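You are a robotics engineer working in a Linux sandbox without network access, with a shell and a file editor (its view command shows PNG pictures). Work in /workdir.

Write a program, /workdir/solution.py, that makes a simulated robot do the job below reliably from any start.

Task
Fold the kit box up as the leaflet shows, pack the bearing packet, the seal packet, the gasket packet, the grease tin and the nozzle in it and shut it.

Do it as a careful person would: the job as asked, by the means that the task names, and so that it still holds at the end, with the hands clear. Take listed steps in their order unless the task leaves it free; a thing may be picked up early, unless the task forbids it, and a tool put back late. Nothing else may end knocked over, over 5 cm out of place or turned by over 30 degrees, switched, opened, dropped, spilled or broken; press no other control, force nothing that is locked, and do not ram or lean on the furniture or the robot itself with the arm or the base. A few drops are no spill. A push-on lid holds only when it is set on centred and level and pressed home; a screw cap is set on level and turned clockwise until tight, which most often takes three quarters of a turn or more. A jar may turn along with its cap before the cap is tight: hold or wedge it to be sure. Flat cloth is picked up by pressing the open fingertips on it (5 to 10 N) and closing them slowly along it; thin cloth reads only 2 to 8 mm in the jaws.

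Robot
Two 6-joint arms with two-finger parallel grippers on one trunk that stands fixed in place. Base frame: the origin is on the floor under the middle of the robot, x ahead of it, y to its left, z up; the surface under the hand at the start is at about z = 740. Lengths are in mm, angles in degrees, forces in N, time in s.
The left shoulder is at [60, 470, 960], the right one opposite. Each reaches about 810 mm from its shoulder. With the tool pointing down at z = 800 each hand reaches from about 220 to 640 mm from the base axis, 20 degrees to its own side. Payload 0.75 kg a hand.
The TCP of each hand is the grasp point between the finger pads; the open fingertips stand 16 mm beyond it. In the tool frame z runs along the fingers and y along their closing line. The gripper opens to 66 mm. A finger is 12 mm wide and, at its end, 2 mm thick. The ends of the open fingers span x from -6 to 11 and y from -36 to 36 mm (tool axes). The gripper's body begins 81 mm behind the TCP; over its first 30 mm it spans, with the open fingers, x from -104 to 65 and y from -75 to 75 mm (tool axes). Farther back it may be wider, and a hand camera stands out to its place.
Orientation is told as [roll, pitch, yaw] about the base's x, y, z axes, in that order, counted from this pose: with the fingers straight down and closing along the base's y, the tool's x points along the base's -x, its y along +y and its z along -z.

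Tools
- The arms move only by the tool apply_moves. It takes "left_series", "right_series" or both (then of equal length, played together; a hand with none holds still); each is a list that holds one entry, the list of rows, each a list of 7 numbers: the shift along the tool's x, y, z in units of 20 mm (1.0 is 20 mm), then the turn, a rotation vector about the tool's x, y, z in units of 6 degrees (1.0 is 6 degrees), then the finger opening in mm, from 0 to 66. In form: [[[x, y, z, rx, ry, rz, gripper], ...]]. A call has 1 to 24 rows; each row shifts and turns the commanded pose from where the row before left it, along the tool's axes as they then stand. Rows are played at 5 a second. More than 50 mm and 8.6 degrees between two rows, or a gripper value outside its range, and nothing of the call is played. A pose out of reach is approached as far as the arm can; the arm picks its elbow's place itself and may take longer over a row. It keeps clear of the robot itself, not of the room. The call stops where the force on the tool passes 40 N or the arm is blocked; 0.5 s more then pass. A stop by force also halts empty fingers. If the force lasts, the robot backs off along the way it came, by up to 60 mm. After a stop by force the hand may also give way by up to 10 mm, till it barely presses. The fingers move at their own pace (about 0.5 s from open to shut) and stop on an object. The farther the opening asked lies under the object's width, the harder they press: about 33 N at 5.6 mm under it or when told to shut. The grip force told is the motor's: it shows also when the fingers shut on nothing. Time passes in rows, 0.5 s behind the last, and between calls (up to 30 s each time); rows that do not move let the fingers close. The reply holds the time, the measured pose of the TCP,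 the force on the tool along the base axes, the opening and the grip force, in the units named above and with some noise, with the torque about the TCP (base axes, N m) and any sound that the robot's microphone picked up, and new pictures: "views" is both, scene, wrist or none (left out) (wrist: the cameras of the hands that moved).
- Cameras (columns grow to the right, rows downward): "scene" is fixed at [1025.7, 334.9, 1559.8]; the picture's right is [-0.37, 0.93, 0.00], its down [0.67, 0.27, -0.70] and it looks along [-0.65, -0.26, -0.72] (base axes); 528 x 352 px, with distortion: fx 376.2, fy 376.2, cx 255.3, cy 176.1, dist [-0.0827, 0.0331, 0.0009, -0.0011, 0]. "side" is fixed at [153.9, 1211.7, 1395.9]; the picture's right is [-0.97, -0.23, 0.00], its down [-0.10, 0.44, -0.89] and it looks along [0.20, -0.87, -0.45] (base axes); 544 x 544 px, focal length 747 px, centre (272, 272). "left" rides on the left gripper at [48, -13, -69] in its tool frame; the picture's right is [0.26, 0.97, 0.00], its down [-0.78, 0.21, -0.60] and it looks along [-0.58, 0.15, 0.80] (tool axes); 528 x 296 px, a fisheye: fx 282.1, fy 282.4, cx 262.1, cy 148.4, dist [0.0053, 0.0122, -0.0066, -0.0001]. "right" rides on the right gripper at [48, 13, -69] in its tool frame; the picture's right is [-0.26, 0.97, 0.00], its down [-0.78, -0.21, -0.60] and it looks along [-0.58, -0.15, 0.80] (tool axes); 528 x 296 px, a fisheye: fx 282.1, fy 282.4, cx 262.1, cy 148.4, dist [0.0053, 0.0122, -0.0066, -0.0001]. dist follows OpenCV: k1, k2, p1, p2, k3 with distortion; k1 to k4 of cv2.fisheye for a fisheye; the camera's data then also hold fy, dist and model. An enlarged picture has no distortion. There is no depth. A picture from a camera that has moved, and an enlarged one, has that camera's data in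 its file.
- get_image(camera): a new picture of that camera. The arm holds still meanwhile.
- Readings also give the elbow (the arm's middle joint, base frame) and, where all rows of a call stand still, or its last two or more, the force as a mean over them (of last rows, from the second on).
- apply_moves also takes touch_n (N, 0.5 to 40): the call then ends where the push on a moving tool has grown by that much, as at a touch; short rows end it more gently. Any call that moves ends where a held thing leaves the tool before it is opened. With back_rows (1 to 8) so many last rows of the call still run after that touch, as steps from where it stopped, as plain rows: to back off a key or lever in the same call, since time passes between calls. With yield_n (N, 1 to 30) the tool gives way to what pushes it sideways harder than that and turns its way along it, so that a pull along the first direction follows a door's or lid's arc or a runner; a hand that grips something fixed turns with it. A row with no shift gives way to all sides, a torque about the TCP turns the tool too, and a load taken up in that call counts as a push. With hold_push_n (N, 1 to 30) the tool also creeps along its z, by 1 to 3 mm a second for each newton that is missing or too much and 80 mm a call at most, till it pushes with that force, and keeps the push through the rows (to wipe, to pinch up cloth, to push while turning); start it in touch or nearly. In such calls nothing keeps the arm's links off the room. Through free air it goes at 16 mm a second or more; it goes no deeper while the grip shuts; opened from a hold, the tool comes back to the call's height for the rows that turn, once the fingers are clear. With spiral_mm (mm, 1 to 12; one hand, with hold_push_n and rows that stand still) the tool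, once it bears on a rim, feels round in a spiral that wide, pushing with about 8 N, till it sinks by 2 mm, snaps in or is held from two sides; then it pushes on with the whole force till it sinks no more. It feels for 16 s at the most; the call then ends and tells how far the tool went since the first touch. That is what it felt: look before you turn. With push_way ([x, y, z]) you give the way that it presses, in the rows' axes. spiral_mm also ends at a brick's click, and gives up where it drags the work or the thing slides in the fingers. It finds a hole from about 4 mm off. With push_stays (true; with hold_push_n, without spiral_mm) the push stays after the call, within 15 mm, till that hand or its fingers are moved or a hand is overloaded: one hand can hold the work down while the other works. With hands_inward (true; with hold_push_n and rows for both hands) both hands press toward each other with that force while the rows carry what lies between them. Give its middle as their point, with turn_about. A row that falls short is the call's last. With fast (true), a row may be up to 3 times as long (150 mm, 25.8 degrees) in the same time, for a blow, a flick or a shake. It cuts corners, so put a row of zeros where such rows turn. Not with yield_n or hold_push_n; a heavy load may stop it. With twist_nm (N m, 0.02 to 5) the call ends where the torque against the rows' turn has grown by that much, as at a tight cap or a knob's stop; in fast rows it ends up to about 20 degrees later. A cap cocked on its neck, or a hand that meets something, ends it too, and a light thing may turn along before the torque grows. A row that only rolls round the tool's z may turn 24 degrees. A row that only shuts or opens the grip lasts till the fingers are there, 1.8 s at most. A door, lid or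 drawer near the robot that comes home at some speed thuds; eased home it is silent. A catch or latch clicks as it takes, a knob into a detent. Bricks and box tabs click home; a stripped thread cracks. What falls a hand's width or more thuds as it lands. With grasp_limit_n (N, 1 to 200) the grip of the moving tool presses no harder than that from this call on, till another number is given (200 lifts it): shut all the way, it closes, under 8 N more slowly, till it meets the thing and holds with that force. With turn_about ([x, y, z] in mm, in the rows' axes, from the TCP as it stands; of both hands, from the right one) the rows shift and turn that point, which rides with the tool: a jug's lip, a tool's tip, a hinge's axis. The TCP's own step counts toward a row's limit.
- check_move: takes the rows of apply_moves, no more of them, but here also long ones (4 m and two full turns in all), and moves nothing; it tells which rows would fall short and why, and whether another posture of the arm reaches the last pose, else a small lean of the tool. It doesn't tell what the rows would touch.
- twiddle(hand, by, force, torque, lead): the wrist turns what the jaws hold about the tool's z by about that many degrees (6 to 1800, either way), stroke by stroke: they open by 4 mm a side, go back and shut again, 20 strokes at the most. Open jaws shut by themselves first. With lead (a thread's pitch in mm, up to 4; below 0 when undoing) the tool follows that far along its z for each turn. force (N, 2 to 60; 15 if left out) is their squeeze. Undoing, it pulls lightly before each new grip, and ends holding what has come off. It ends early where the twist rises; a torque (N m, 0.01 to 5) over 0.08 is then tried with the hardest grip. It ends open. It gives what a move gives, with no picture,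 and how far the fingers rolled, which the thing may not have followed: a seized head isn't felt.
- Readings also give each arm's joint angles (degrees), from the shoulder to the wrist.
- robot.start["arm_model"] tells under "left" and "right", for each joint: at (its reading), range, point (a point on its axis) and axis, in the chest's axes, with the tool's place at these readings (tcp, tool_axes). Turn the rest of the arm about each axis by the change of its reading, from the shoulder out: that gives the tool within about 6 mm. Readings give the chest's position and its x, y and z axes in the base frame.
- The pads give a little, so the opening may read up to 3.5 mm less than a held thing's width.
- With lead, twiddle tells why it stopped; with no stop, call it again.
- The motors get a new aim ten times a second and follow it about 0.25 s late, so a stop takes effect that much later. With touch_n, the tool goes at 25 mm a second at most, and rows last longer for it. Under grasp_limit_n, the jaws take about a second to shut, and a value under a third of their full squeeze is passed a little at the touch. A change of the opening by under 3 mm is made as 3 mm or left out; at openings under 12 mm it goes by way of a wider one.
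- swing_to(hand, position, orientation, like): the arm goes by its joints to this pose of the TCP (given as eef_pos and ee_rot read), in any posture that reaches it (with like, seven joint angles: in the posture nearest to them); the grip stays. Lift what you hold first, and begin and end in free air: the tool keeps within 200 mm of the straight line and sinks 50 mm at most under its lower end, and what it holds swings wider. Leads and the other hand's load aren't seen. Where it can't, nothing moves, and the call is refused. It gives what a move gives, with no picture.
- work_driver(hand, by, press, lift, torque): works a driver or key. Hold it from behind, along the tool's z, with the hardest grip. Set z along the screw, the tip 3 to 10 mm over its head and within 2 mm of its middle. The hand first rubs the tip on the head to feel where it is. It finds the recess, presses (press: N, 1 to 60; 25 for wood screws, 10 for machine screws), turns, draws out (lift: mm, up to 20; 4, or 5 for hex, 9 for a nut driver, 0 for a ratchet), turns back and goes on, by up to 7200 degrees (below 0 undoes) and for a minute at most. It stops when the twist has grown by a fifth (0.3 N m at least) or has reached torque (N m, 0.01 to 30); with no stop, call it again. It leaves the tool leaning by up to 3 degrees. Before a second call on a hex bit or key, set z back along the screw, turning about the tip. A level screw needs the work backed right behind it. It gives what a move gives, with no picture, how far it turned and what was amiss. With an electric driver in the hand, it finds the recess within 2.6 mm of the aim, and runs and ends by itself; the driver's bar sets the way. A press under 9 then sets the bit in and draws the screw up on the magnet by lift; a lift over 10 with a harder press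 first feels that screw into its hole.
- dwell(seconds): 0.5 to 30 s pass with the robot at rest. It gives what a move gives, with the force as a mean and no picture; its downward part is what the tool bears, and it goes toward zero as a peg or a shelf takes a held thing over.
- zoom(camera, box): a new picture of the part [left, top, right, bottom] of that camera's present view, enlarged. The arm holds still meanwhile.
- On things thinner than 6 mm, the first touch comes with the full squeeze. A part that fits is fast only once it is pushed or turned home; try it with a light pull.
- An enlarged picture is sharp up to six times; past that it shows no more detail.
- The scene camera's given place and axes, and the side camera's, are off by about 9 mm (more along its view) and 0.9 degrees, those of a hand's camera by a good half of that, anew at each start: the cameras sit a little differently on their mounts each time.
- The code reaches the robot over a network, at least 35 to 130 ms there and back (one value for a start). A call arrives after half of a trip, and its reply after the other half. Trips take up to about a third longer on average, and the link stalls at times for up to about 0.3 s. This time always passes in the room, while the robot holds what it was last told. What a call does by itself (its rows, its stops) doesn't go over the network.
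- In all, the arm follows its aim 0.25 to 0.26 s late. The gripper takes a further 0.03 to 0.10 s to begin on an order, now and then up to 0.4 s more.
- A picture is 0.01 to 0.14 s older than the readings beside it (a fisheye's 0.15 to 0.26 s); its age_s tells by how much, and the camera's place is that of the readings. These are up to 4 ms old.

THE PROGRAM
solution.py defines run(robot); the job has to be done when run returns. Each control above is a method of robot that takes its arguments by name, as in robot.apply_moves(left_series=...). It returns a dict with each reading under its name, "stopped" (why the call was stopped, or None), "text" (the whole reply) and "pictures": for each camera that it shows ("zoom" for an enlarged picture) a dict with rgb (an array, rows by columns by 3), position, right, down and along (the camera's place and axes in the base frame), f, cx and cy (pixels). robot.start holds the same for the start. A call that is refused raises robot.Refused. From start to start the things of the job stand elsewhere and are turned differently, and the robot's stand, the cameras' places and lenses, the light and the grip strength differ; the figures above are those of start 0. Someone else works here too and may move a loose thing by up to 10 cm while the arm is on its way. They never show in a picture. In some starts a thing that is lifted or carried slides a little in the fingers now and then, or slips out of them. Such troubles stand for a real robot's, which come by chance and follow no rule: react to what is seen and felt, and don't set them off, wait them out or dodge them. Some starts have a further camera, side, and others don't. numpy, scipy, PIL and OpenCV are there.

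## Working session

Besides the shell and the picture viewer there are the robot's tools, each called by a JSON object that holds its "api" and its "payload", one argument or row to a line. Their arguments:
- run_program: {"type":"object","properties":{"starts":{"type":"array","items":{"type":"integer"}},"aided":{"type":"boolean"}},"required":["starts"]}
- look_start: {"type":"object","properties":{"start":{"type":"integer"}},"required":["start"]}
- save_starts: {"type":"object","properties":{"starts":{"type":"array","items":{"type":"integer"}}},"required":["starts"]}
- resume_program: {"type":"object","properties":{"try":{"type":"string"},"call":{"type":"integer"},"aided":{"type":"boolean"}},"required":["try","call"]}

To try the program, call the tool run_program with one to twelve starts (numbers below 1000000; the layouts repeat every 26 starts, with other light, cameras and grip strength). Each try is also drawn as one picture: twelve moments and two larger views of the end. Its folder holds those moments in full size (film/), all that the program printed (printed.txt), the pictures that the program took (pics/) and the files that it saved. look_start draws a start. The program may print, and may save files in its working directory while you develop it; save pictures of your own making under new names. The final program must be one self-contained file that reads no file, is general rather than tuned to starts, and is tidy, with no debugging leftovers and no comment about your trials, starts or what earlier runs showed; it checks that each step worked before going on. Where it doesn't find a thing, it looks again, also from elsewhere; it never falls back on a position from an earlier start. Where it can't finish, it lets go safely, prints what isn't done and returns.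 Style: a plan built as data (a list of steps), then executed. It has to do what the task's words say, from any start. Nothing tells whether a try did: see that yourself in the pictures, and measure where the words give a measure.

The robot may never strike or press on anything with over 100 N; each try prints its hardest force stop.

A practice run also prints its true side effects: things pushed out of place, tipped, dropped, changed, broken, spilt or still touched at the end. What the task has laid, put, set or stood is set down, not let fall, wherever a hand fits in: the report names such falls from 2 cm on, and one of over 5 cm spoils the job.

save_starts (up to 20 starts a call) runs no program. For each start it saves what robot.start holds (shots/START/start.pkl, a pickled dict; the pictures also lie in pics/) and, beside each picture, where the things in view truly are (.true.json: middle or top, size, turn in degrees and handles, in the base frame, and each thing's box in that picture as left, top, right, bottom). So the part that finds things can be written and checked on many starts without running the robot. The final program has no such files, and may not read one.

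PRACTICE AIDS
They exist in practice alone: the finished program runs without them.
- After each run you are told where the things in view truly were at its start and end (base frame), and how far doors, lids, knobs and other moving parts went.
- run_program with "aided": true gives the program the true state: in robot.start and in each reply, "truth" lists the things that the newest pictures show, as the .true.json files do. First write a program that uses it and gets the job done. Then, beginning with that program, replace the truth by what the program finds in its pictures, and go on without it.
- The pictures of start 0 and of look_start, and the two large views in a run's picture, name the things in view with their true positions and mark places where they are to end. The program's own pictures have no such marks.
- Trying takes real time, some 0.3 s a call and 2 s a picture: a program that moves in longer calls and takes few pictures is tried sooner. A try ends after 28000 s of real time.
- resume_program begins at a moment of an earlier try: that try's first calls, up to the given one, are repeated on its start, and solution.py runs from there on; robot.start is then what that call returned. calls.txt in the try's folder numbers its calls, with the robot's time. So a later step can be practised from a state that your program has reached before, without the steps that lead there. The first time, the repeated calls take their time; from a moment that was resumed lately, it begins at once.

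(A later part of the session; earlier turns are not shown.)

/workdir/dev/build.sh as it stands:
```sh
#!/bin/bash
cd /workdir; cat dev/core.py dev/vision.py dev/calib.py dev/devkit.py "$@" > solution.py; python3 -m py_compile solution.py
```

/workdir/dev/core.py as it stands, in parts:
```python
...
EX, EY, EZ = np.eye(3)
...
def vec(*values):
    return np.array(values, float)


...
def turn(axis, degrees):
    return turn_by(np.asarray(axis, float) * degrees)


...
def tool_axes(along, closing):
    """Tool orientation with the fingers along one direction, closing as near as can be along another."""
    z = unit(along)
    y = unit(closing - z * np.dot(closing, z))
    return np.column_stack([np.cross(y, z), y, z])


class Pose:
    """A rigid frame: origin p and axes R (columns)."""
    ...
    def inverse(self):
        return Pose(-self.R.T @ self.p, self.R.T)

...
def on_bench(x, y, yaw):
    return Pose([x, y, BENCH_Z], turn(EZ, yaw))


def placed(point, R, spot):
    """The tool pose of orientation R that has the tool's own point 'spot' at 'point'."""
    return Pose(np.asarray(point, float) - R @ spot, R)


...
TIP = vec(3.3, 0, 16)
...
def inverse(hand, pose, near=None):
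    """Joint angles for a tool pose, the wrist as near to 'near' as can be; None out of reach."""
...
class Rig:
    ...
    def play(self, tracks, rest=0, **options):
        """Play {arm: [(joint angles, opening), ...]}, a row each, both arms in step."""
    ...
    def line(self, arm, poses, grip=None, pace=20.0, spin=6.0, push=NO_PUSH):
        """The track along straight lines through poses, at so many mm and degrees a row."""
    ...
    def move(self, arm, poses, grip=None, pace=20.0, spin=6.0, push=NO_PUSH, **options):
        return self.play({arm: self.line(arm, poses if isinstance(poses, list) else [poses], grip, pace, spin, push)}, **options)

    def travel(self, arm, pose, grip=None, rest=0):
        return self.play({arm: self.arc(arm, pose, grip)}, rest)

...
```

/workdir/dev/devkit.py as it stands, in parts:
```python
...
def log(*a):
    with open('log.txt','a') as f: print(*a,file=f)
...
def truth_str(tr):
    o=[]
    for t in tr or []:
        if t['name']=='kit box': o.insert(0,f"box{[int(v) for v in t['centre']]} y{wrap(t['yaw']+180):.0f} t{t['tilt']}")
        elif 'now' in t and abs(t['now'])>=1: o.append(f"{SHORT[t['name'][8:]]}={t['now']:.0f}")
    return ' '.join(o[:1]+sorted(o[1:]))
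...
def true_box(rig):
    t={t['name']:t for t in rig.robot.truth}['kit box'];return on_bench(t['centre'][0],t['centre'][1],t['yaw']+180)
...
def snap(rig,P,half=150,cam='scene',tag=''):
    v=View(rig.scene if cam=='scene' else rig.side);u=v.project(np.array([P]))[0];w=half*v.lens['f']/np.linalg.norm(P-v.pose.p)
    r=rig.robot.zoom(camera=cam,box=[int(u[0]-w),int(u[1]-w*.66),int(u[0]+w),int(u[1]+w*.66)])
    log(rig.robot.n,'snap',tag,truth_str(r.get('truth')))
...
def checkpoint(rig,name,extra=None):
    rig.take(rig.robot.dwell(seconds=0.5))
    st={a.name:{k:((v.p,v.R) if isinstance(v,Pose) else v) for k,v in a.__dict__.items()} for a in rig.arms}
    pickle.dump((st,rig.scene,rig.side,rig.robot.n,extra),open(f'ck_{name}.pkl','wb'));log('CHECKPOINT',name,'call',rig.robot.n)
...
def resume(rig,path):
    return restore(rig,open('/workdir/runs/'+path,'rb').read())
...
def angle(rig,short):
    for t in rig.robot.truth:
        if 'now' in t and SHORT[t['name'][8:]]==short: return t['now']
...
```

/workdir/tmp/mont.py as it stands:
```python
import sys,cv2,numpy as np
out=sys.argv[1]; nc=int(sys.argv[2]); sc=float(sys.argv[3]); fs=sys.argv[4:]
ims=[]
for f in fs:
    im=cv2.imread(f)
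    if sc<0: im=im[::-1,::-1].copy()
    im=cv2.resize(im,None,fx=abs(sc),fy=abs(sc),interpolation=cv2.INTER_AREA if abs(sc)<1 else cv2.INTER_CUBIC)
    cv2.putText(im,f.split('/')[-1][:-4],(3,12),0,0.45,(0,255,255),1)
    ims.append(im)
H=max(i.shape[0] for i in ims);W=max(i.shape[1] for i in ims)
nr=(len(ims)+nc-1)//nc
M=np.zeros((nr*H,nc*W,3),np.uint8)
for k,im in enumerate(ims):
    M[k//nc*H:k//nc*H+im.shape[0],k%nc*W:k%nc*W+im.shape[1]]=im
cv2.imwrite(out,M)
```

```bash
cd /workdir; d=$(ls -d runs/*|tail -1); cat $d/log.txt
```

```text
104 hold r at [ 43.5 -52.4   3.2] e [-1.5  2.6 -0.3] F [ 2.8  3.  16.8] w 0.0 | box[406, 66, 741] y0 t0 RS=66
106 ready l at [-113.4   45.5   35.2] e [ 1.6  0.5 -0.8] F [ 1.3 -0.7  2.7] w 65.9 | box[406, 66, 741] y0 t0 RS=66
108 al70 l at [-102.7   43.2   36.3] e [-1.8 -1.8 -0.4] F [-4.   3.6  1.4] w 65.9 | box[406, 66, 741] y0 t0 RS=74
110 al80 l at [-97.5  43.4  37.6] e [-3.  -1.6 -1.1] F [-5.   3.8  1.6] w 65.9 | box[406, 66, 741] y0 t0 RS=81
112 al90 l at [-91.3  43.4  38.3] e [-3.3 -1.6 -1.2] F [-5.5  3.9  2. ] w 65.9 | box[406, 66, 741] y0 t0 RS=89
114 al105 l at [-83.3  42.8  37.6] e [-5.2 -2.2 -1. ] F [-6.7  3.4  1.8] w 65.9 | box[406, 66, 741] y0 t0 RS=100
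116 al120 l at [-75.1  42.9  35.3] e [-6.3 -2.1  0.1] F [-6.5  3.7  3.1] w 65.9 | box[406, 66, 741] y0 t0 RS=114
118 al135 l at [-64.7  42.6  29. ] e [-4.  -2.4 -0.5] F [-7.1  4.1  4.7] w 65.9 | box[406, 66, 741] y0 t0 RS=133
120 released l at [-114.8   43.4   43.1] e [ 0.2 -1.6  1.1] F [ 4.9 -4.1 -3.1] w 65.9 | box[406, 66, 741] y0 t0 RS=71
122 ready l at [-116.2   43.6   36.3] e [-1.2 -1.4  0.3] F [ 0.9 -0.7  2.6] w 65.9 | box[406, 66, 741] y0 t0 RS=71
129 al135 l at [-65.   42.5  30. ] e [-4.3 -2.5  0.5] F [-7.2  3.7  4.5] w 65.9 | box[406, 65, 741] y0 t0 RS=132
131 al150 l at [-60.9  42.6  25.2] e [-6.6 -2.4  3.4] F [-8.8  7.4  9.9] w 65.9 | box[406, 65, 741] y0 t0 RBE=-14 RFE=-14 RS=142
133 released l at [-115.    43.8   42.6] e [-0.  -1.2  0.6] F [ 4.1 -3.4 -2.2] w 65.9 | box[406, 65, 741] y0 t0 RBE=-2 RFE=-2 RS=78
135 ready l at [-115.7   45.    35.9] e [-0.7  0.  -0.1] F [ 0.6 -0.6  1.8] w 65.9 | box[406, 65, 741] y0 t0 RBE=-2 RFE=-2 RS=78
142 al135 l at [-64.7  42.7  29.7] e [-4.1 -2.3  0.3] F [-7.3  4.6  3.5] w 65.9 | box[406, 65, 741] y0 t0 RBE=-2 RFE=-2 RS=132
144 al150 l at [-60.6  42.9  24.6] e [-6.2 -2.1  2.8] F [-10.7   9.9  12.4] w 65.9 | box[406, 65, 741] y0 t0 RBE=-17 RFE=-17 RS=143
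146 al160 l at [-58.   42.7  21.5] e [-6.7 -2.3  5.6] F [-11.3   9.6  16. ] w 65.9 | box[406, 65, 741] y0 t0 RBE=-33 RFE=-33 RS=148
148 al170 l at [-55.   42.5  15.5] e [-5.6 -2.5  5.9] F [-9.9  8.  13.3] w 65.9 | box[406, 65, 741] y0 t0 RBE=-72 RFE=-72 RS=159
150 released l at [-114.5   43.6   42.9] e [ 0.5 -1.4  0.9] F [ 4.2 -3.  -3. ] w 65.9 | box[406, 65, 741] y0 t0 RBE=-34 RFE=-34 RS=88
153 drag1 r at [ 43.2 -53.9   3.2] e [-1.8  1.1 -0.3] F [-0.7 -2.8 12.5] w 0.0 | box[406, 65, 741] y0 t0 RBE=-34 RFE=-34 RS=88
154 drag2 r at [ 43.1 -54.    3.2] e [-1.9  1.  -0.3] F [-1.7 -2.4 11.4] w 0.0 | box[406, 65, 741] y0 t0 RBE=-34 RFE=-34 RS=88
155 drag3 r at [ 43.1 -54.    3.2] e [-1.9  1.  -0.3] F [ 1.3 -0.1 11.4] w 0.0 | box[406, 65, 741] y0 t0 RBE=-34 RFE=-34 RS=88
156 drag4 r at [ 43.  -54.    3.3] e [-2.   1.  -0.2] F [ 2.1  2.5 11.9] w 0.0 | box[406, 65, 741] y0 t0 RBE=-34 RFE=-34 RS=88
157 drag5 r at [ 42.5 -54.3   3.2] e [-2.5  0.7 -0.3] F [ 2.4  2.2 12.4] w 0.0 | box[405, 65, 741] y0 t0 RBE=-34 RFE=-34 RS=88
158 drag6 r at [ 42.3 -54.7   3.4] e [-2.7  0.3 -0.1] F [ 2.   2.5 11.8] w 0.0 | box[405, 64, 741] y0 t0 RBE=-34 RFE=-34 RS=88
159 drag7 r at [ 41.7 -55.1   3.2] e [-3.3 -0.1 -0.3] F [ 3.3  3.4 13.1] w 0.0 | box[404, 64, 741] y0 t0 RBE=-34 RFE=-34 RS=88
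CHECKPOINT b call 160
```

```bash
cd /workdir
ls runs/00[3-6]*/pics | head -60
```

```text
runs/003_start23/pics:
000_left.json
000_left.png
000_right.json
000_right.png
000_scene.json
000_scene.png
000_side.json
000_side.png
001_zoom.json
001_zoom.png
002_zoom.json
002_zoom.png
003_zoom.json
003_zoom.png
004_zoom.json
004_zoom.png
005_zoom.json
005_zoom.png
006_side.json
006_side.png

runs/004_start23/pics:
000_left.json
000_left.png
000_right.json
000_right.png
000_scene.json
000_scene.png
000_side.json
000_side.png
003_left.json
003_left.png
004_zoom.json
004_zoom.png
007_left.json
007_left.png
008_zoom.json
008_zoom.png
009_zoom.json
009_zoom.png
010_zoom.json
010_zoom.png
011_zoom.json
011_zoom.png
012_zoom.json
012_zoom.png
013_zoom.json
013_zoom.png
014_zoom.json
014_zoom.png
015_zoom.json
015_zoom.png
016_zoom.json
016_zoom.png
032_left.json
032_left.png
033_zoom.json
033_zoom.png
034_zoom.json
```

```bash
cd /workdir; python3 tmp/mont.py tmp/m.png 5 0.45 runs/004_start23/pics/0{04,08,09,10,11,12,13,14,15,16}_zoom.png
```

```text
(no output)
```

View /workdir/tmp/m.png

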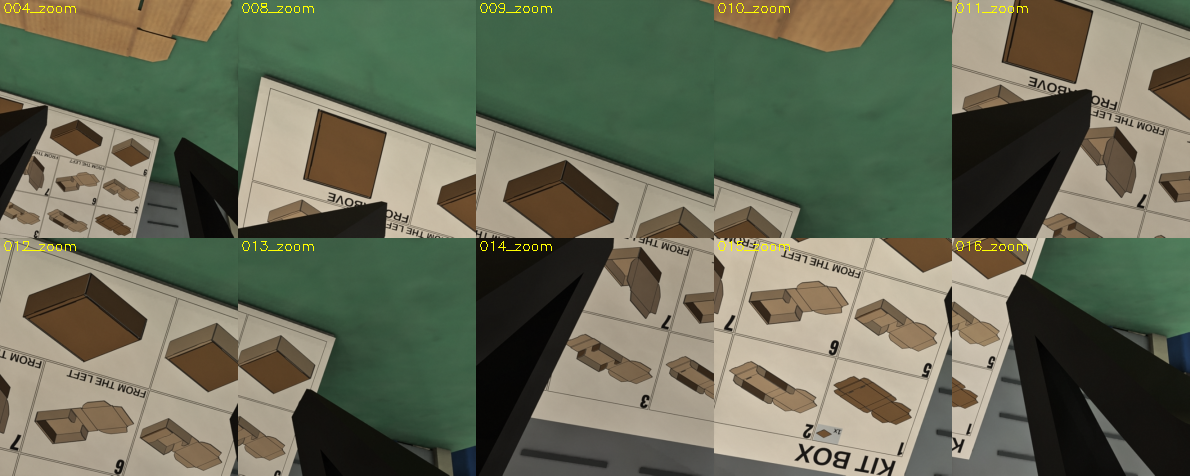

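```bash
cd /workdir; cat > dev/fold.py <<'E'


# ---------------------------------------------------------------- folding a flap that lies on the bench

CARD = 3.0
RECESS = np.tan(np.radians(5.8))
HOVER = 75.0


def cos_sin(degrees):
    return np.cos(np.radians(degrees)), np.sin(np.radians(degrees))


def rest_angle(peak):
    """The angle that a crease springs back to."""
    return 0.6 * max(peak - 12, 0)


class Straddle:
    """A hand over a crease: one fingertip presses the panel inside it, the other works the flap.

    The crease's frame has x toward the flap's free edge. The hand rolls about the pressing fingertip."""

    def __init__(self, arm, crease, width, flip):
        self.arm, self.crease, self.width, self.flip = arm, crease, width, flip

    def pose(self, inside, roll, opening, height=CARD):
        R = self.crease.R @ turn(EY, -roll) @ tool_axes(-EZ, self.flip * EX)
        return placed(self.crease(vec(-inside, 0, height)), R, TIP - self.flip * EY * opening / 2)

    def opening(self, inside, roll, angle):
        """The opening at which the outer finger holds the flap at this angle."""
        (c, s), (cr, sr) = cos_sin(angle), cos_sin(roll)
        edge = vec(inside + self.width * c + s * CARD / 2, self.width * s - (1 + c) * CARD / 2)
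        at_edge = edge @ (cr, sr) - RECESS * max(edge @ (-sr, cr), 0)
        at_tip = (inside * s + CARD / 2 * (1 + c)) / max(s * cr - c * sr, 1e-3) if angle - roll < 175 else 0
        return max(at_edge, at_tip) if angle > roll + 80 else at_edge

    def track(self, rig, inside, stages, press, lead=0.0):
        return rig.line(self.arm, [self.pose(inside, roll, opening) for roll, opening in stages],
                        [float(np.clip(opening - lead, 0, 66)) for _, opening in stages], pace=8, spin=4.5, push=-press * EZ)


def opening_stages(roll, start, end):
    return [(roll, w) for w in np.linspace(start, end, int(abs(end - start) / 5) + 2)[1:]]


def land(rig, hand, inside, roll, press):
    rig.move(hand.arm, hand.pose(inside, roll, 66, 12), 66)
    rig.play({hand.arm: hand.track(rig, inside, [(roll, 66)], 0)})
    rig.play({hand.arm: hand.track(rig, inside, [(roll, 66)], press)})


def leave(rig, hand, inside, roll, opening):
    rig.play({hand.arm: hand.track(rig, inside, opening_stages(roll, opening, 66) + [(0, 66)], 8)})
    rig.move(hand.arm, [hand.pose(inside, 0, 66), hand.pose(inside, 0, 66, HOVER)], 66)


def raise_flap(rig, hand, inside, upright=True):
    """Catch the flat flap's edge, roll it up, and close the fingers on it till it stands."""
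    arm, press = hand.arm, 20
    span = hand.width + inside
    land(rig, hand, inside, -2.5, press)
    rig.play({arm: hand.track(rig, inside, [(-2.5, span - 1)], press, lead=25)}, rest=4, grasp_limit_n=9)
    caught = arm.width
    log("  caught", caught, span)
    if abs(caught - span) > 7:
        leave(rig, hand, inside, -2.5, caught)
        return False
    stages = [(roll, hand.opening(inside, roll, roll * span / hand.width + 3) - 1) for roll in np.arange(0, 37, 4.0)]
    rig.play({arm: [(q, arm.grip, push) for q, _, push in hand.track(rig, inside, stages, press)]})
    log("  rolled", arm.width, stages[-1][1] + caught - span + 1)
    if arm.width < stages[-1][1] + caught - span - 7:
        leave(rig, hand, inside, 36, arm.width)
        return False
    if upright:
        stages = opening_stages(36, arm.width, min(span + 2, 66)) + [(-2.5, min(span + 2, 66))]
        rig.play({arm: hand.track(rig, inside, stages, press)}, grasp_limit_n=22)
        stages = [(roll, hand.opening(inside, roll, angle)) for roll, angle in np.linspace((-2.5, 22), (25, 105), 12)]
        rig.play({arm: hand.track(rig, inside, stages, press, lead=1.5)})
        log("  upright", arm.width, stages[-1][1], truth_now(rig, arm))
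    leave(rig, hand, inside, 25 if upright else 36, arm.width)
    return True


def overfold_flap(rig, hand, inside, peak):
    """Press a standing flap over to the angle 'peak'."""
    arm, press = hand.arm, 18
    land(rig, hand, inside, 1, press)
    last = min(peak, 160)
    stages = [(15, 62), (30, 55)] + [(30, hand.opening(inside, 30, angle)) for angle in np.linspace(100, last, 8)]
    if peak > last:
        stages += [(roll, stages[-1][1]) for roll in (20, 10, 0, -5)]
    rig.play({arm: hand.track(rig, inside, stages, press, lead=2.5)}, rest=1, grasp_limit_n=200)
    log("  over", arm.width, stages[-1][1], truth_now(rig, arm))
    rig.play({arm: hand.track(rig, inside, [(30, arm.width)], press / 2)})
    leave(rig, hand, inside, 30, arm.width)
E
cat >> dev/devkit.py <<'E'
def truth_now(rig,arm):
    if rig.robot.truth is None: return ''
    rig.robot.get_image(camera=arm.name);return truth_str(rig.robot.truth)
def tbox(rig):
    """aided: box frame in calibrated coordinates"""
    return rig.gauge*true_box(rig)
E
sed -i 's#dev/calib.py dev/devkit.py#dev/calib.py dev/fold.py dev/devkit.py#' dev/build.sh
cat > tmp/e.py <<'E'
def experiment(rig):
    place=resume(rig,'009_start0/ck_cal.pkl');rig.gauge=on_bench(*place)*true_box(rig).inverse()
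    L,R=rig.left,rig.right
    for s in (-1,1):
        def hand(): return Straddle(L,tbox(rig)*Pose([86.5*s,45,0],turn(EZ,90-90*s)),46.7,s)
        h=hand();rig.travel(L,h.pose(14,0,66,HOVER),66)
        ok=raise_flap(rig,h,14);log('raise',ok,truth_now(rig,L))
        h=hand();rig.move(L,h.pose(34,0,66,HOVER))
        overfold_flap(rig,h,34,138);log('over',truth_now(rig,L))
    snap(rig,tbox(rig).p,200)
    checkpoint(rig,'sides',(rig.gauge.p,rig.gauge.R))
E
dev/build.sh tmp/e.py
```

```text
(no output)
```

{"api": "resume_program", "payload": {
  "try": "009_start0",
  "call": 31,
  "aided": true
}}

```text
start 0: the program ran to its end; ended at 132 s after 40 calls; force stops 0; side effects: none; picture: runs/021_start0/film.png
truly, at the start (base frame, mm): kit box middle [395.0, 81.0, 741.0], turned -178.0 degrees; bearing packet middle [542.0, 337.0, 754.0], turned 144.0 degrees; kit box inside top [395.0, 80.0, 743.0], turned -178.0 degrees; seal packet middle [380.0, 363.0, 753.0], turned 2.0 degrees; gasket packet middle [480.0, 474.0, 749.0], turned 61.0 degrees; grease tin middle [295.0, -305.0, 751.0], turned -36.0 degrees; nozzle middle [463.0, -413.0, 755.0], turned -95.0 degrees; kit box back wall middle [398.0, -24.0, 741.0], turned to -0.0 degrees (shut 90.0, open 0.0); kit box right back ear middle [288.0, -26.0, 741.0], turned to 0.0 degrees (shut 90.0, open 0.0); kit box lid middle [401.0, -124.0, 741.0], turned to 0.0 degrees (shut 90.0, open 0.0); kit box right lid wing middle [301.0, -130.0, 741.0], turned to 0.0 degrees (shut 90.0, open 0.0); kit box inner wall middle [391.0, 240.0, 741.0], turned to 0.0 degrees (shut 90.0, open 0.0); kit box right side middle [285.0, 78.0, 741.0], turned to 0.0 degrees (shut 90.0, open 0.0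); kit box wall top middle [392.0, 213.0, 741.0], turned to -0.0 degrees (shut 90.0, open 0.0); kit box left back ear middle [508.0, -20.0, 741.0], turned to 0.0 degrees (shut 90.0, open 0.0); kit box front wall middle [392.0, 187.0, 741.0], turned to -0.0 degrees (shut 90.0, open 0.0)
truly, at the end (base frame, mm): kit box middle [398.0, 79.0, 742.0], turned -178.0 degrees; bearing packet middle [542.0, 337.0, 754.0], turned 144.0 degrees; kit box inside top [398.0, 77.0, 743.0], turned -178.0 degrees; seal packet middle [380.0, 363.0, 753.0], turned 2.0 degrees; gasket packet middle [480.0, 474.0, 749.0], turned 61.0 degrees; grease tin middle [295.0, -305.0, 751.0], turned -36.0 degrees; nozzle middle [463.0, -413.0, 755.0], turned -95.0 degrees; kit box left side middle [508.0, 83.0, 742.0], turned to -0.0 degrees (shut 90.0, open 0.0); kit box left front ear middle [504.0, 190.0, 742.0], turned to 0.0 degrees (shut 90.0, open 0.0); kit box front wall middle [394.0, 184.0, 742.0], turned to 0.0 degrees (shut 90.0, open 0.0); kit box wall top middle [393.0, 211.0, 742.0], turned to -0.0 degrees (shut 90.0, open 0.0); kit box inner wall middle [393.0, 237.0, 742.0], turned to -0.0 degrees (shut 90.0, open 0.0); kit box left back ear middle [511.0, -22.0, 742.0], turned to 0.1 degrees (shut 90.0, open 0.0); kit box back wall middle [401.0, -26.0, 742.0], turned to -0.0 degrees (shut 90.0, open 0.0); kit box right side middle [288.0, 75.0, 744.0], turned to 6.9 degrees (shut 90.0, open 0.0); kit box right front ear middle [284.0, 183.0, 744.0], turned to 0.0 degrees (shut 90.0, open 0.0)
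truly, parts that move: kit box back wall turns from 90 (shut) to 0 (open) degrees: -0 at the start, -0 to -0 on the way, -0 at the end; kit box right back ear turns from 90 (shut) to 0 (open) degrees: 0 at the start, 0 to 0 on the way, 0 at the end; kit box lid turns from 90 (shut) to 0 (open) degrees: 0 at the start, 0 to 0 on the way, 0 at the end; kit box right lid wing turns from 90 (shut) to 0 (open) degrees: 0 at the start, 0 to 0 on the way, 0 at the end; kit box inner wall turns from 90 (shut) to 0 (open) degrees: 0 at the start, 0 to 0 on the way, -0 at the end; kit box right side turns from 90 (shut) to 0 (open) degrees: 0 at the start, 0 to 8.8 on the way, 6.9 at the end; kit box wall top turns from 90 (shut) to 0 (open) degrees: -0 at the start, -0 to -0 on the way, -0 at the end; kit box left back ear turns from 90 (shut) to 0 (open) degrees: 0 at the start, 0 to 0.1 on the way, 0.1 at the end
```

```bash
cd /workdir; d=$(ls -d runs/*|tail -1); cat $d/log.txt
```

```text
  caught 59.8 60.7
  rolled 36.5 55.23185017215607
raise False box[397, 80, 742] y2 t0 RS=9
  over 19.8 24.326339162377483 box[397, 78, 741] y2 t0 RS=7
over box[400, 78, 742] y1 t0 RS=7
  caught 57.6 60.7
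  rolled 34.2 53.03185017215607
raise False box[397, 79, 742] y2 t0 RS=7
  over 22.1 24.326339162377483 box[399, 81, 741] y2 t0 RS=7
over box[398, 79, 742] y2 t0 RS=7
70 snap  box[398, 79, 742] y2 t0 RS=7
CHECKPOINT sides call 71
```

```bash
cd /workdir; ls; ls dev tmp runs; cat dev/build.sh
```

```text
__pycache__
dev
pics
runs
shots
solution.py
start0
tmp
dev:
base0.py
base1.py
build.sh
calib.py
core.py
devkit.py
flat.py
fold.py
vision.py

runs:
003_start23
004_start23
005_start13
006_start0
007_start3
007_start6
008_start3
008_start6
009_start0
009_start3
010_start0
011_start0
012_start0
013_start0
014_start0
015_start0
016_start0
017_start0
018_start0
019_start0
020_start0
021_start0

tmp:
an.py
cal.py
e.py
fing.py
fits.pkl
m.png
mont.py
ov.py
ov0.png
ov1.png
ov2.png
rect.png
rect.py
stiff.py
t.py
top.py
#!/bin/bash
cd /workdir; cat dev/core.py dev/vision.py dev/calib.py dev/fold.py dev/devkit.py "$@" > solution.py; python3 -m py_compile solution.py
```

```bash
cd /workdir; cat dev/core.py
```

```text
import cv2
import numpy as np
from scipy import ndimage
from scipy.optimize import least_squares
from scipy.spatial.transform import Rotation

# ---------------------------------------------------------------- geometry

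EX, EY, EZ = np.eye(3)
DOWN = np.diag([-1.0, 1.0, -1.0])
MIRROR = np.diag([1.0, -1.0, 1.0])
BENCH_Z = 740.0


class Failed(Exception):
    """A step that could not be done."""


def vec(*values):
    return np.array(values, float)


def unit(v):
    v = np.asarray(v, float)
    return v / np.linalg.norm(v)


def turn_by(rotvec):
    """Rotation matrix of a rotation vector in degrees."""
    return cv2.Rodrigues(np.radians(np.asarray(rotvec, float)))[0]


def turn(axis, degrees):
    return turn_by(np.asarray(axis, float) * degrees)


def turn_of(matrix):
    """Rotation vector in degrees of a rotation matrix."""
    return np.degrees(Rotation.from_matrix(matrix).as_rotvec())


def wrap(degrees):
    return (degrees + 180.0) % 360.0 - 180.0


def tool_axes(along, closing):
    """Tool orientation with the fingers along one direction, closing as near as can be along another."""
    z = unit(along)
    y = unit(closing - z * np.dot(closing, z))
    return np.column_stack([np.cross(y, z), y, z])


class Pose:
    """A rigid frame: origin p and axes R (columns)."""

    def __init__(self, p, R):
        self.p, self.R = np.asarray(p, float), R

    def __mul__(self, other):
        return Pose(self.p + self.R @ other.p, self.R @ other.R)

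    def __call__(self, points):
        return np.asarray(points, float) @ self.R.T + self.p

    def inverse(self):
        return Pose(-self.R.T @ self.p, self.R.T)

    def shifted(self, shift):
        return Pose(self.p + shift, self.R)

    def nudged(self, six):
        """Shifted, and turned about its own origin, along the outer axes."""
        return Pose(self.p + six[:3], turn_by(six[3:]) @ self.R)

    def minus(self, other):
        return np.r_[self.p - other.p, turn_of(self.R @ other.R.T)]

    def about(self, point, axis, degrees):
        R = turn(axis, degrees)
        return Pose(point + R @ (self.p - point), R @ self.R)


def on_bench(x, y, yaw):
    return Pose([x, y, BENCH_Z], turn(EZ, yaw))


def placed(point, R, spot):
    """The tool pose of orientation R that has the tool's own point 'spot' at 'point'."""
    return Pose(np.asarray(point, float) - R @ spot, R)


# ---------------------------------------------------------------- the arms

SHOULDER = vec(60, -470, 960)
FLANGE = turn(EY, -90) @ DOWN
JOINT_LOW = vec(-170, -95, 22, -170, -100, -170)
JOINT_HIGH = vec(170, 67, 174, 170, 121, 170)
JOINT_FRICTION = vec(0.26, 0.75, 0.54, 0.27, 0.16, 0.42)
JOINT_STIFFNESS = vec(0.75, 4.6, 3.96, 1.36, 0.65, 0.18)
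JOINT_PACE = vec(4, 4, 5, 7, 6, 7)
TIP = vec(3.3, 0, 16)
NO_PUSH = np.zeros(3)


def forward(hand, q):
    waist = turn(EZ, q[0])
    forearm = waist @ turn(EY, q[1] + q[2] - 90)
    wrist = SHOULDER + waist @ turn(EY, q[1]) @ vec(60, 0, 300) + 300 * forearm[:, 0]
    R = forearm @ turn(EX, q[3]) @ turn(EY, q[4]) @ turn(EX, q[5]) @ FLANGE
    p = wrist + 200 * R[:, 2]
    return Pose(p, R) if hand == "right" else Pose(MIRROR @ p, MIRROR @ R @ MIRROR)


def inverse(hand, pose, near=None):
    """Joint angles for a tool pose, the wrist as near to 'near' as can be; None out of reach."""
    p, R = (pose.p, pose.R) if hand == "right" else (MIRROR @ pose.p, MIRROR @ pose.R @ MIRROR)
    wrist = p - 200 * R[:, 2] - SHOULDER
    upper, span = np.hypot(60, 300), np.linalg.norm(wrist)
    if not 60 < span < upper + 299:
        return None
    lift = np.degrees(np.arcsin(wrist[2] / span) + np.arccos((upper**2 + span**2 - 9e4) / (2 * upper * span)))
    bend = np.degrees(np.arccos((upper**2 + 9e4 - span**2) / (600 * upper)))
    q = [np.degrees(np.arctan2(wrist[1], wrist[0])), 78.69 - lift, 191.31 - bend]
    M = (turn(EZ, q[0]) @ turn(EY, q[1] + q[2] - 90)).T @ R @ FLANGE.T
    roll, pitch, spin = np.degrees([np.arctan2(M[1, 0], -M[2, 0]), np.arccos(np.clip(M[0, 0], -1, 1)),
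                                    np.arctan2(M[0, 1], M[0, 2])])
    ways = [np.r_[q, roll, pitch, spin], np.r_[q, wrap(roll + 180), -pitch, wrap(spin + 180)]]
    return min(ways, key=lambda way: abs(way[3] - (0 if near is None else near[3])))


def sag(q):
    """How far the joints hang behind their command under the arm's weight."""
    upper = 0.306 * np.sin(np.radians(q[1] + 11.3))
    fore = 0.3 * np.cos(np.radians(q[1] + q[2] - 90))
    hand = 0.2 * forward("right", np.r_[0, q[1:]]).R[0, 2]
    return vec(0, 0.13 + 3.83 * upper + 0.59 * fore + 0.56 * hand, -0.26 + 2.93 * fore + 1.2 * hand, 0, 0, 0)


def give(hand, q, force):
    """How far the joints give way while the fingertips push with a force."""
    here = forward(hand, q)(TIP)
    levers = np.array([forward(hand, q + 0.01 * e)(TIP) - here for e in np.eye(6)]) / np.radians(0.01) / 1000
    return levers @ force / JOINT_STIFFNESS


class Arm:
    """One arm: what it reads, what it has been told, and the errors that calibration has found in it."""

    def __init__(self, name):
        self.name = name
        self.sign = 1 if name == "left" else -1
        self.errors = np.zeros(18)
        self.side = np.zeros(6)
        self.trim = np.zeros(6)
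        self.grip = self.width = 66.0
        self.push = NO_PUSH
        self.reading = self.goal = self.command = self.force = None

    def read(self, reply):
        q = np.delete(np.array(reply[self.name + "_joint angles"], float), 2)
        told = Pose(reply[self.name + "_eef_pos"],
                    Rotation.from_euler("xyz", reply[self.name + "_ee_rot"], degrees=True).as_matrix() @ DOWN)
        here = forward(self.name, q)
        weight = vec(10, 10, 10, 20, 20, 20)
        slopes = np.column_stack([forward(self.name, q + 0.01 * e).minus(here) * 100 * weight for e in np.eye(6)])
        self.reading = q + np.linalg.solve(slopes.T @ slopes + 400 * np.eye(6), slopes.T @ (told.minus(here) * weight))
        self.width = reply[self.name + "_width"]
        self.force = np.array(reply[self.name + "_wrist_force"], float)

    def joints(self):
        return self.reading + self.errors[:6] - self.errors[12:] * self.side

    def pose(self):
        """Where the tool truly is."""
        return forward(self.name, self.joints())

    def target(self):
        """Where the tool was last sent."""
        return forward(self.name, self.goal)

    def mount(self, errors=None):
        """The hand camera in the tool frame."""
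        s = self.sign
        along = unit(vec(-0.577, 0.153 * s, 0.802))
        right = unit(np.cross(along, EZ)) * (1 if np.cross(along, EZ)[1] > 0 else -1)
        nominal = Pose([48, -13 * s, -69], np.column_stack([right, np.cross(along, right), along]))
        return nominal.nudged((self.errors if errors is None else errors)[6:12])

    def solve(self, pose, near=None):
        q = inverse(self.name, pose, self.goal if near is None else near)
        if q is None or np.any(q - self.errors[:6] < JOINT_LOW) or np.any(q - self.errors[:6] > JOINT_HIGH):
            return None
        return q

    def rows_to(self, q, grip, push=NO_PUSH):
        """Rows that bring the joints truly to q: the command leads by the sag, the play, the friction and the push."""
        self.side = np.clip(self.side + (q - self.goal) / 0.06, -1, 1)
        self.goal, self.grip, self.push = q, grip, push
        lead = (JOINT_FRICTION + self.errors[12:]) * self.side - sag(q) + self.trim
        if np.any(push):
            lead = lead + give(self.name, q, push)
        aim = forward(self.name, q - self.errors[:6] + lead)
        shift, spin = aim.p - self.command.p, turn_of(self.command.R.T @ aim.R)
        count = max(1, int(np.ceil(max(np.linalg.norm(shift) / 49, np.linalg.norm(spin) / 8.5))))
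        rows = []
        for i in range(count):
            axes = self.command.R @ turn_by(spin * i / count)
            rows.append([float(v) for v in np.r_[axes.T @ shift / count / 20, spin / count / 6, grip]])
        self.command = aim
        return rows


class Rig:
    """Both arms, moved in true coordinates."""

    def __init__(self, robot):
        self.robot = robot
        self.left, self.right = self.arms = Arm("left"), Arm("right")
        self.heard = ""
        self.take(robot.start)

    def take(self, reply):
        self.reply = reply
        self.heard += reply["text"]
        for arm in self.arms:
            arm.read(reply)

    def swing(self, arm, pose):
        """Go through free air to a pose; this also fixes the command, which rows can only shift."""
        q = arm.solve(pose, np.zeros(6))
        before = arm.joints()
        arm.command = forward(arm.name, q - arm.errors[:6] - sag(q))
        orientation = Rotation.from_matrix(arm.command.R @ DOWN).as_euler("xyz", degrees=True)
        self.take(self.robot.swing_to(hand=arm.name, position=arm.command.p.tolist(), orientation=orientation.tolist(),
                                      like=np.insert(q, 2, 0).tolist()))
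        arm.side, arm.trim = np.sign(q - before), np.zeros(6)
        arm.goal = arm.joints()

    def play(self, tracks, rest=0, **options):
        """Play {arm: [(joint angles, opening), ...]}, a row each, both arms in step."""
        series = {arm: [] for arm in tracks}
        for i in range(max(map(len, tracks.values())) + rest):
            steps = {arm: arm.rows_to(*track[min(i, len(track) - 1)]) for arm, track in tracks.items()}
            for arm, rows in steps.items():
                series[arm] += rows + [[0.0] * 6 + [arm.grip]] * (max(map(len, steps.values())) - len(rows))
        for i in range(0, len(next(iter(series.values()))), 24):
            self.take(self.robot.apply_moves(**{arm.name + "_series": [rows[i:i + 24]] for arm, rows in series.items()},
                                             **options))
            if self.reply["stopped"]:
                for arm in tracks:
                    arm.goal = arm.joints()
                    arm.command = forward(arm.name, arm.reading - sag(arm.goal))
                return False
        return True

    def line(self, arm, poses, grip=None, pace=20.0, spin=6.0, push=NO_PUSH):
        """The track along straight lines through poses, at so many mm and degrees a row."""
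        track, here, q, pushed = [], arm.target(), arm.goal, arm.push
        grips = grip if isinstance(grip, list) else [arm.grip if grip is None else grip] * len(poses)
        for pose, opening, force in zip(poses, grips, push if isinstance(push, list) else [push] * len(poses)):
            step = pose.minus(here)
            count = max(1, int(np.ceil(max(np.linalg.norm(step[:3]) / pace, np.linalg.norm(step[3:]) / spin,
                                           np.linalg.norm(force - pushed) / 3) - 0.01)))
            for i in range(1, count + 1):
                q = arm.solve(here.nudged(step * i / count), q)
                if q is None:
                    raise Failed(f"the {arm.name} hand can't reach {pose.p.round()}")
                track.append((q, float(opening), pushed + (force - pushed) * i / count))
            here, pushed = pose, force
        return track

    def arc(self, arm, pose, grip=None):
        """The track to a pose along which all joints turn evenly."""
        q = arm.solve(pose, np.zeros(6))
        if q is None:
            raise Failed(f"the {arm.name} hand can't reach {pose.p.round()}")
        shares = np.linspace(0, 1, 13)
        way = [forward(arm.name, arm.goal + (q - arm.goal) * share) for share in shares]
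        steps = np.array([b.minus(a) for a, b in zip(way, way[1:])])
        count = int(np.ceil(max(np.max(np.abs(q - arm.goal) / JOINT_PACE), 12 * np.linalg.norm(steps[:, :3], axis=1).max() / 38,
                                12 * np.linalg.norm(steps[:, 3:], axis=1).max() / 7.5, 1)))
        arm.trim = np.zeros(6)
        return [(arm.goal + (q - arm.goal) * i / count, arm.grip if grip is None else float(grip)) for i in range(1, count + 1)]

    def move(self, arm, poses, grip=None, pace=20.0, spin=6.0, push=NO_PUSH, **options):
        return self.play({arm: self.line(arm, poses if isinstance(poses, list) else [poses], grip, pace, spin, push)}, **options)

    def travel(self, arm, pose, grip=None, rest=0):
        return self.play({arm: self.arc(arm, pose, grip)}, rest)

    def settle(self, arm, within=0.8):
        """In free air, take out what the joints still miss of their goal."""
        for _ in range(3):
            if np.linalg.norm(arm.pose().p - arm.target().p) < within:
                return
            miss = arm.goal - arm.reading - arm.errors[:6] + arm.errors[12:] * arm.side
            goal, arm.goal = arm.goal, arm.goal - miss
            arm.trim += np.where(np.abs(miss) > 0.12, miss, miss * (miss * arm.side > 0))
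            arm.goal = np.where(np.abs(miss) > 0.12, arm.goal, goal)
            self.play({arm: [(goal, arm.grip)]}, rest=1)
```

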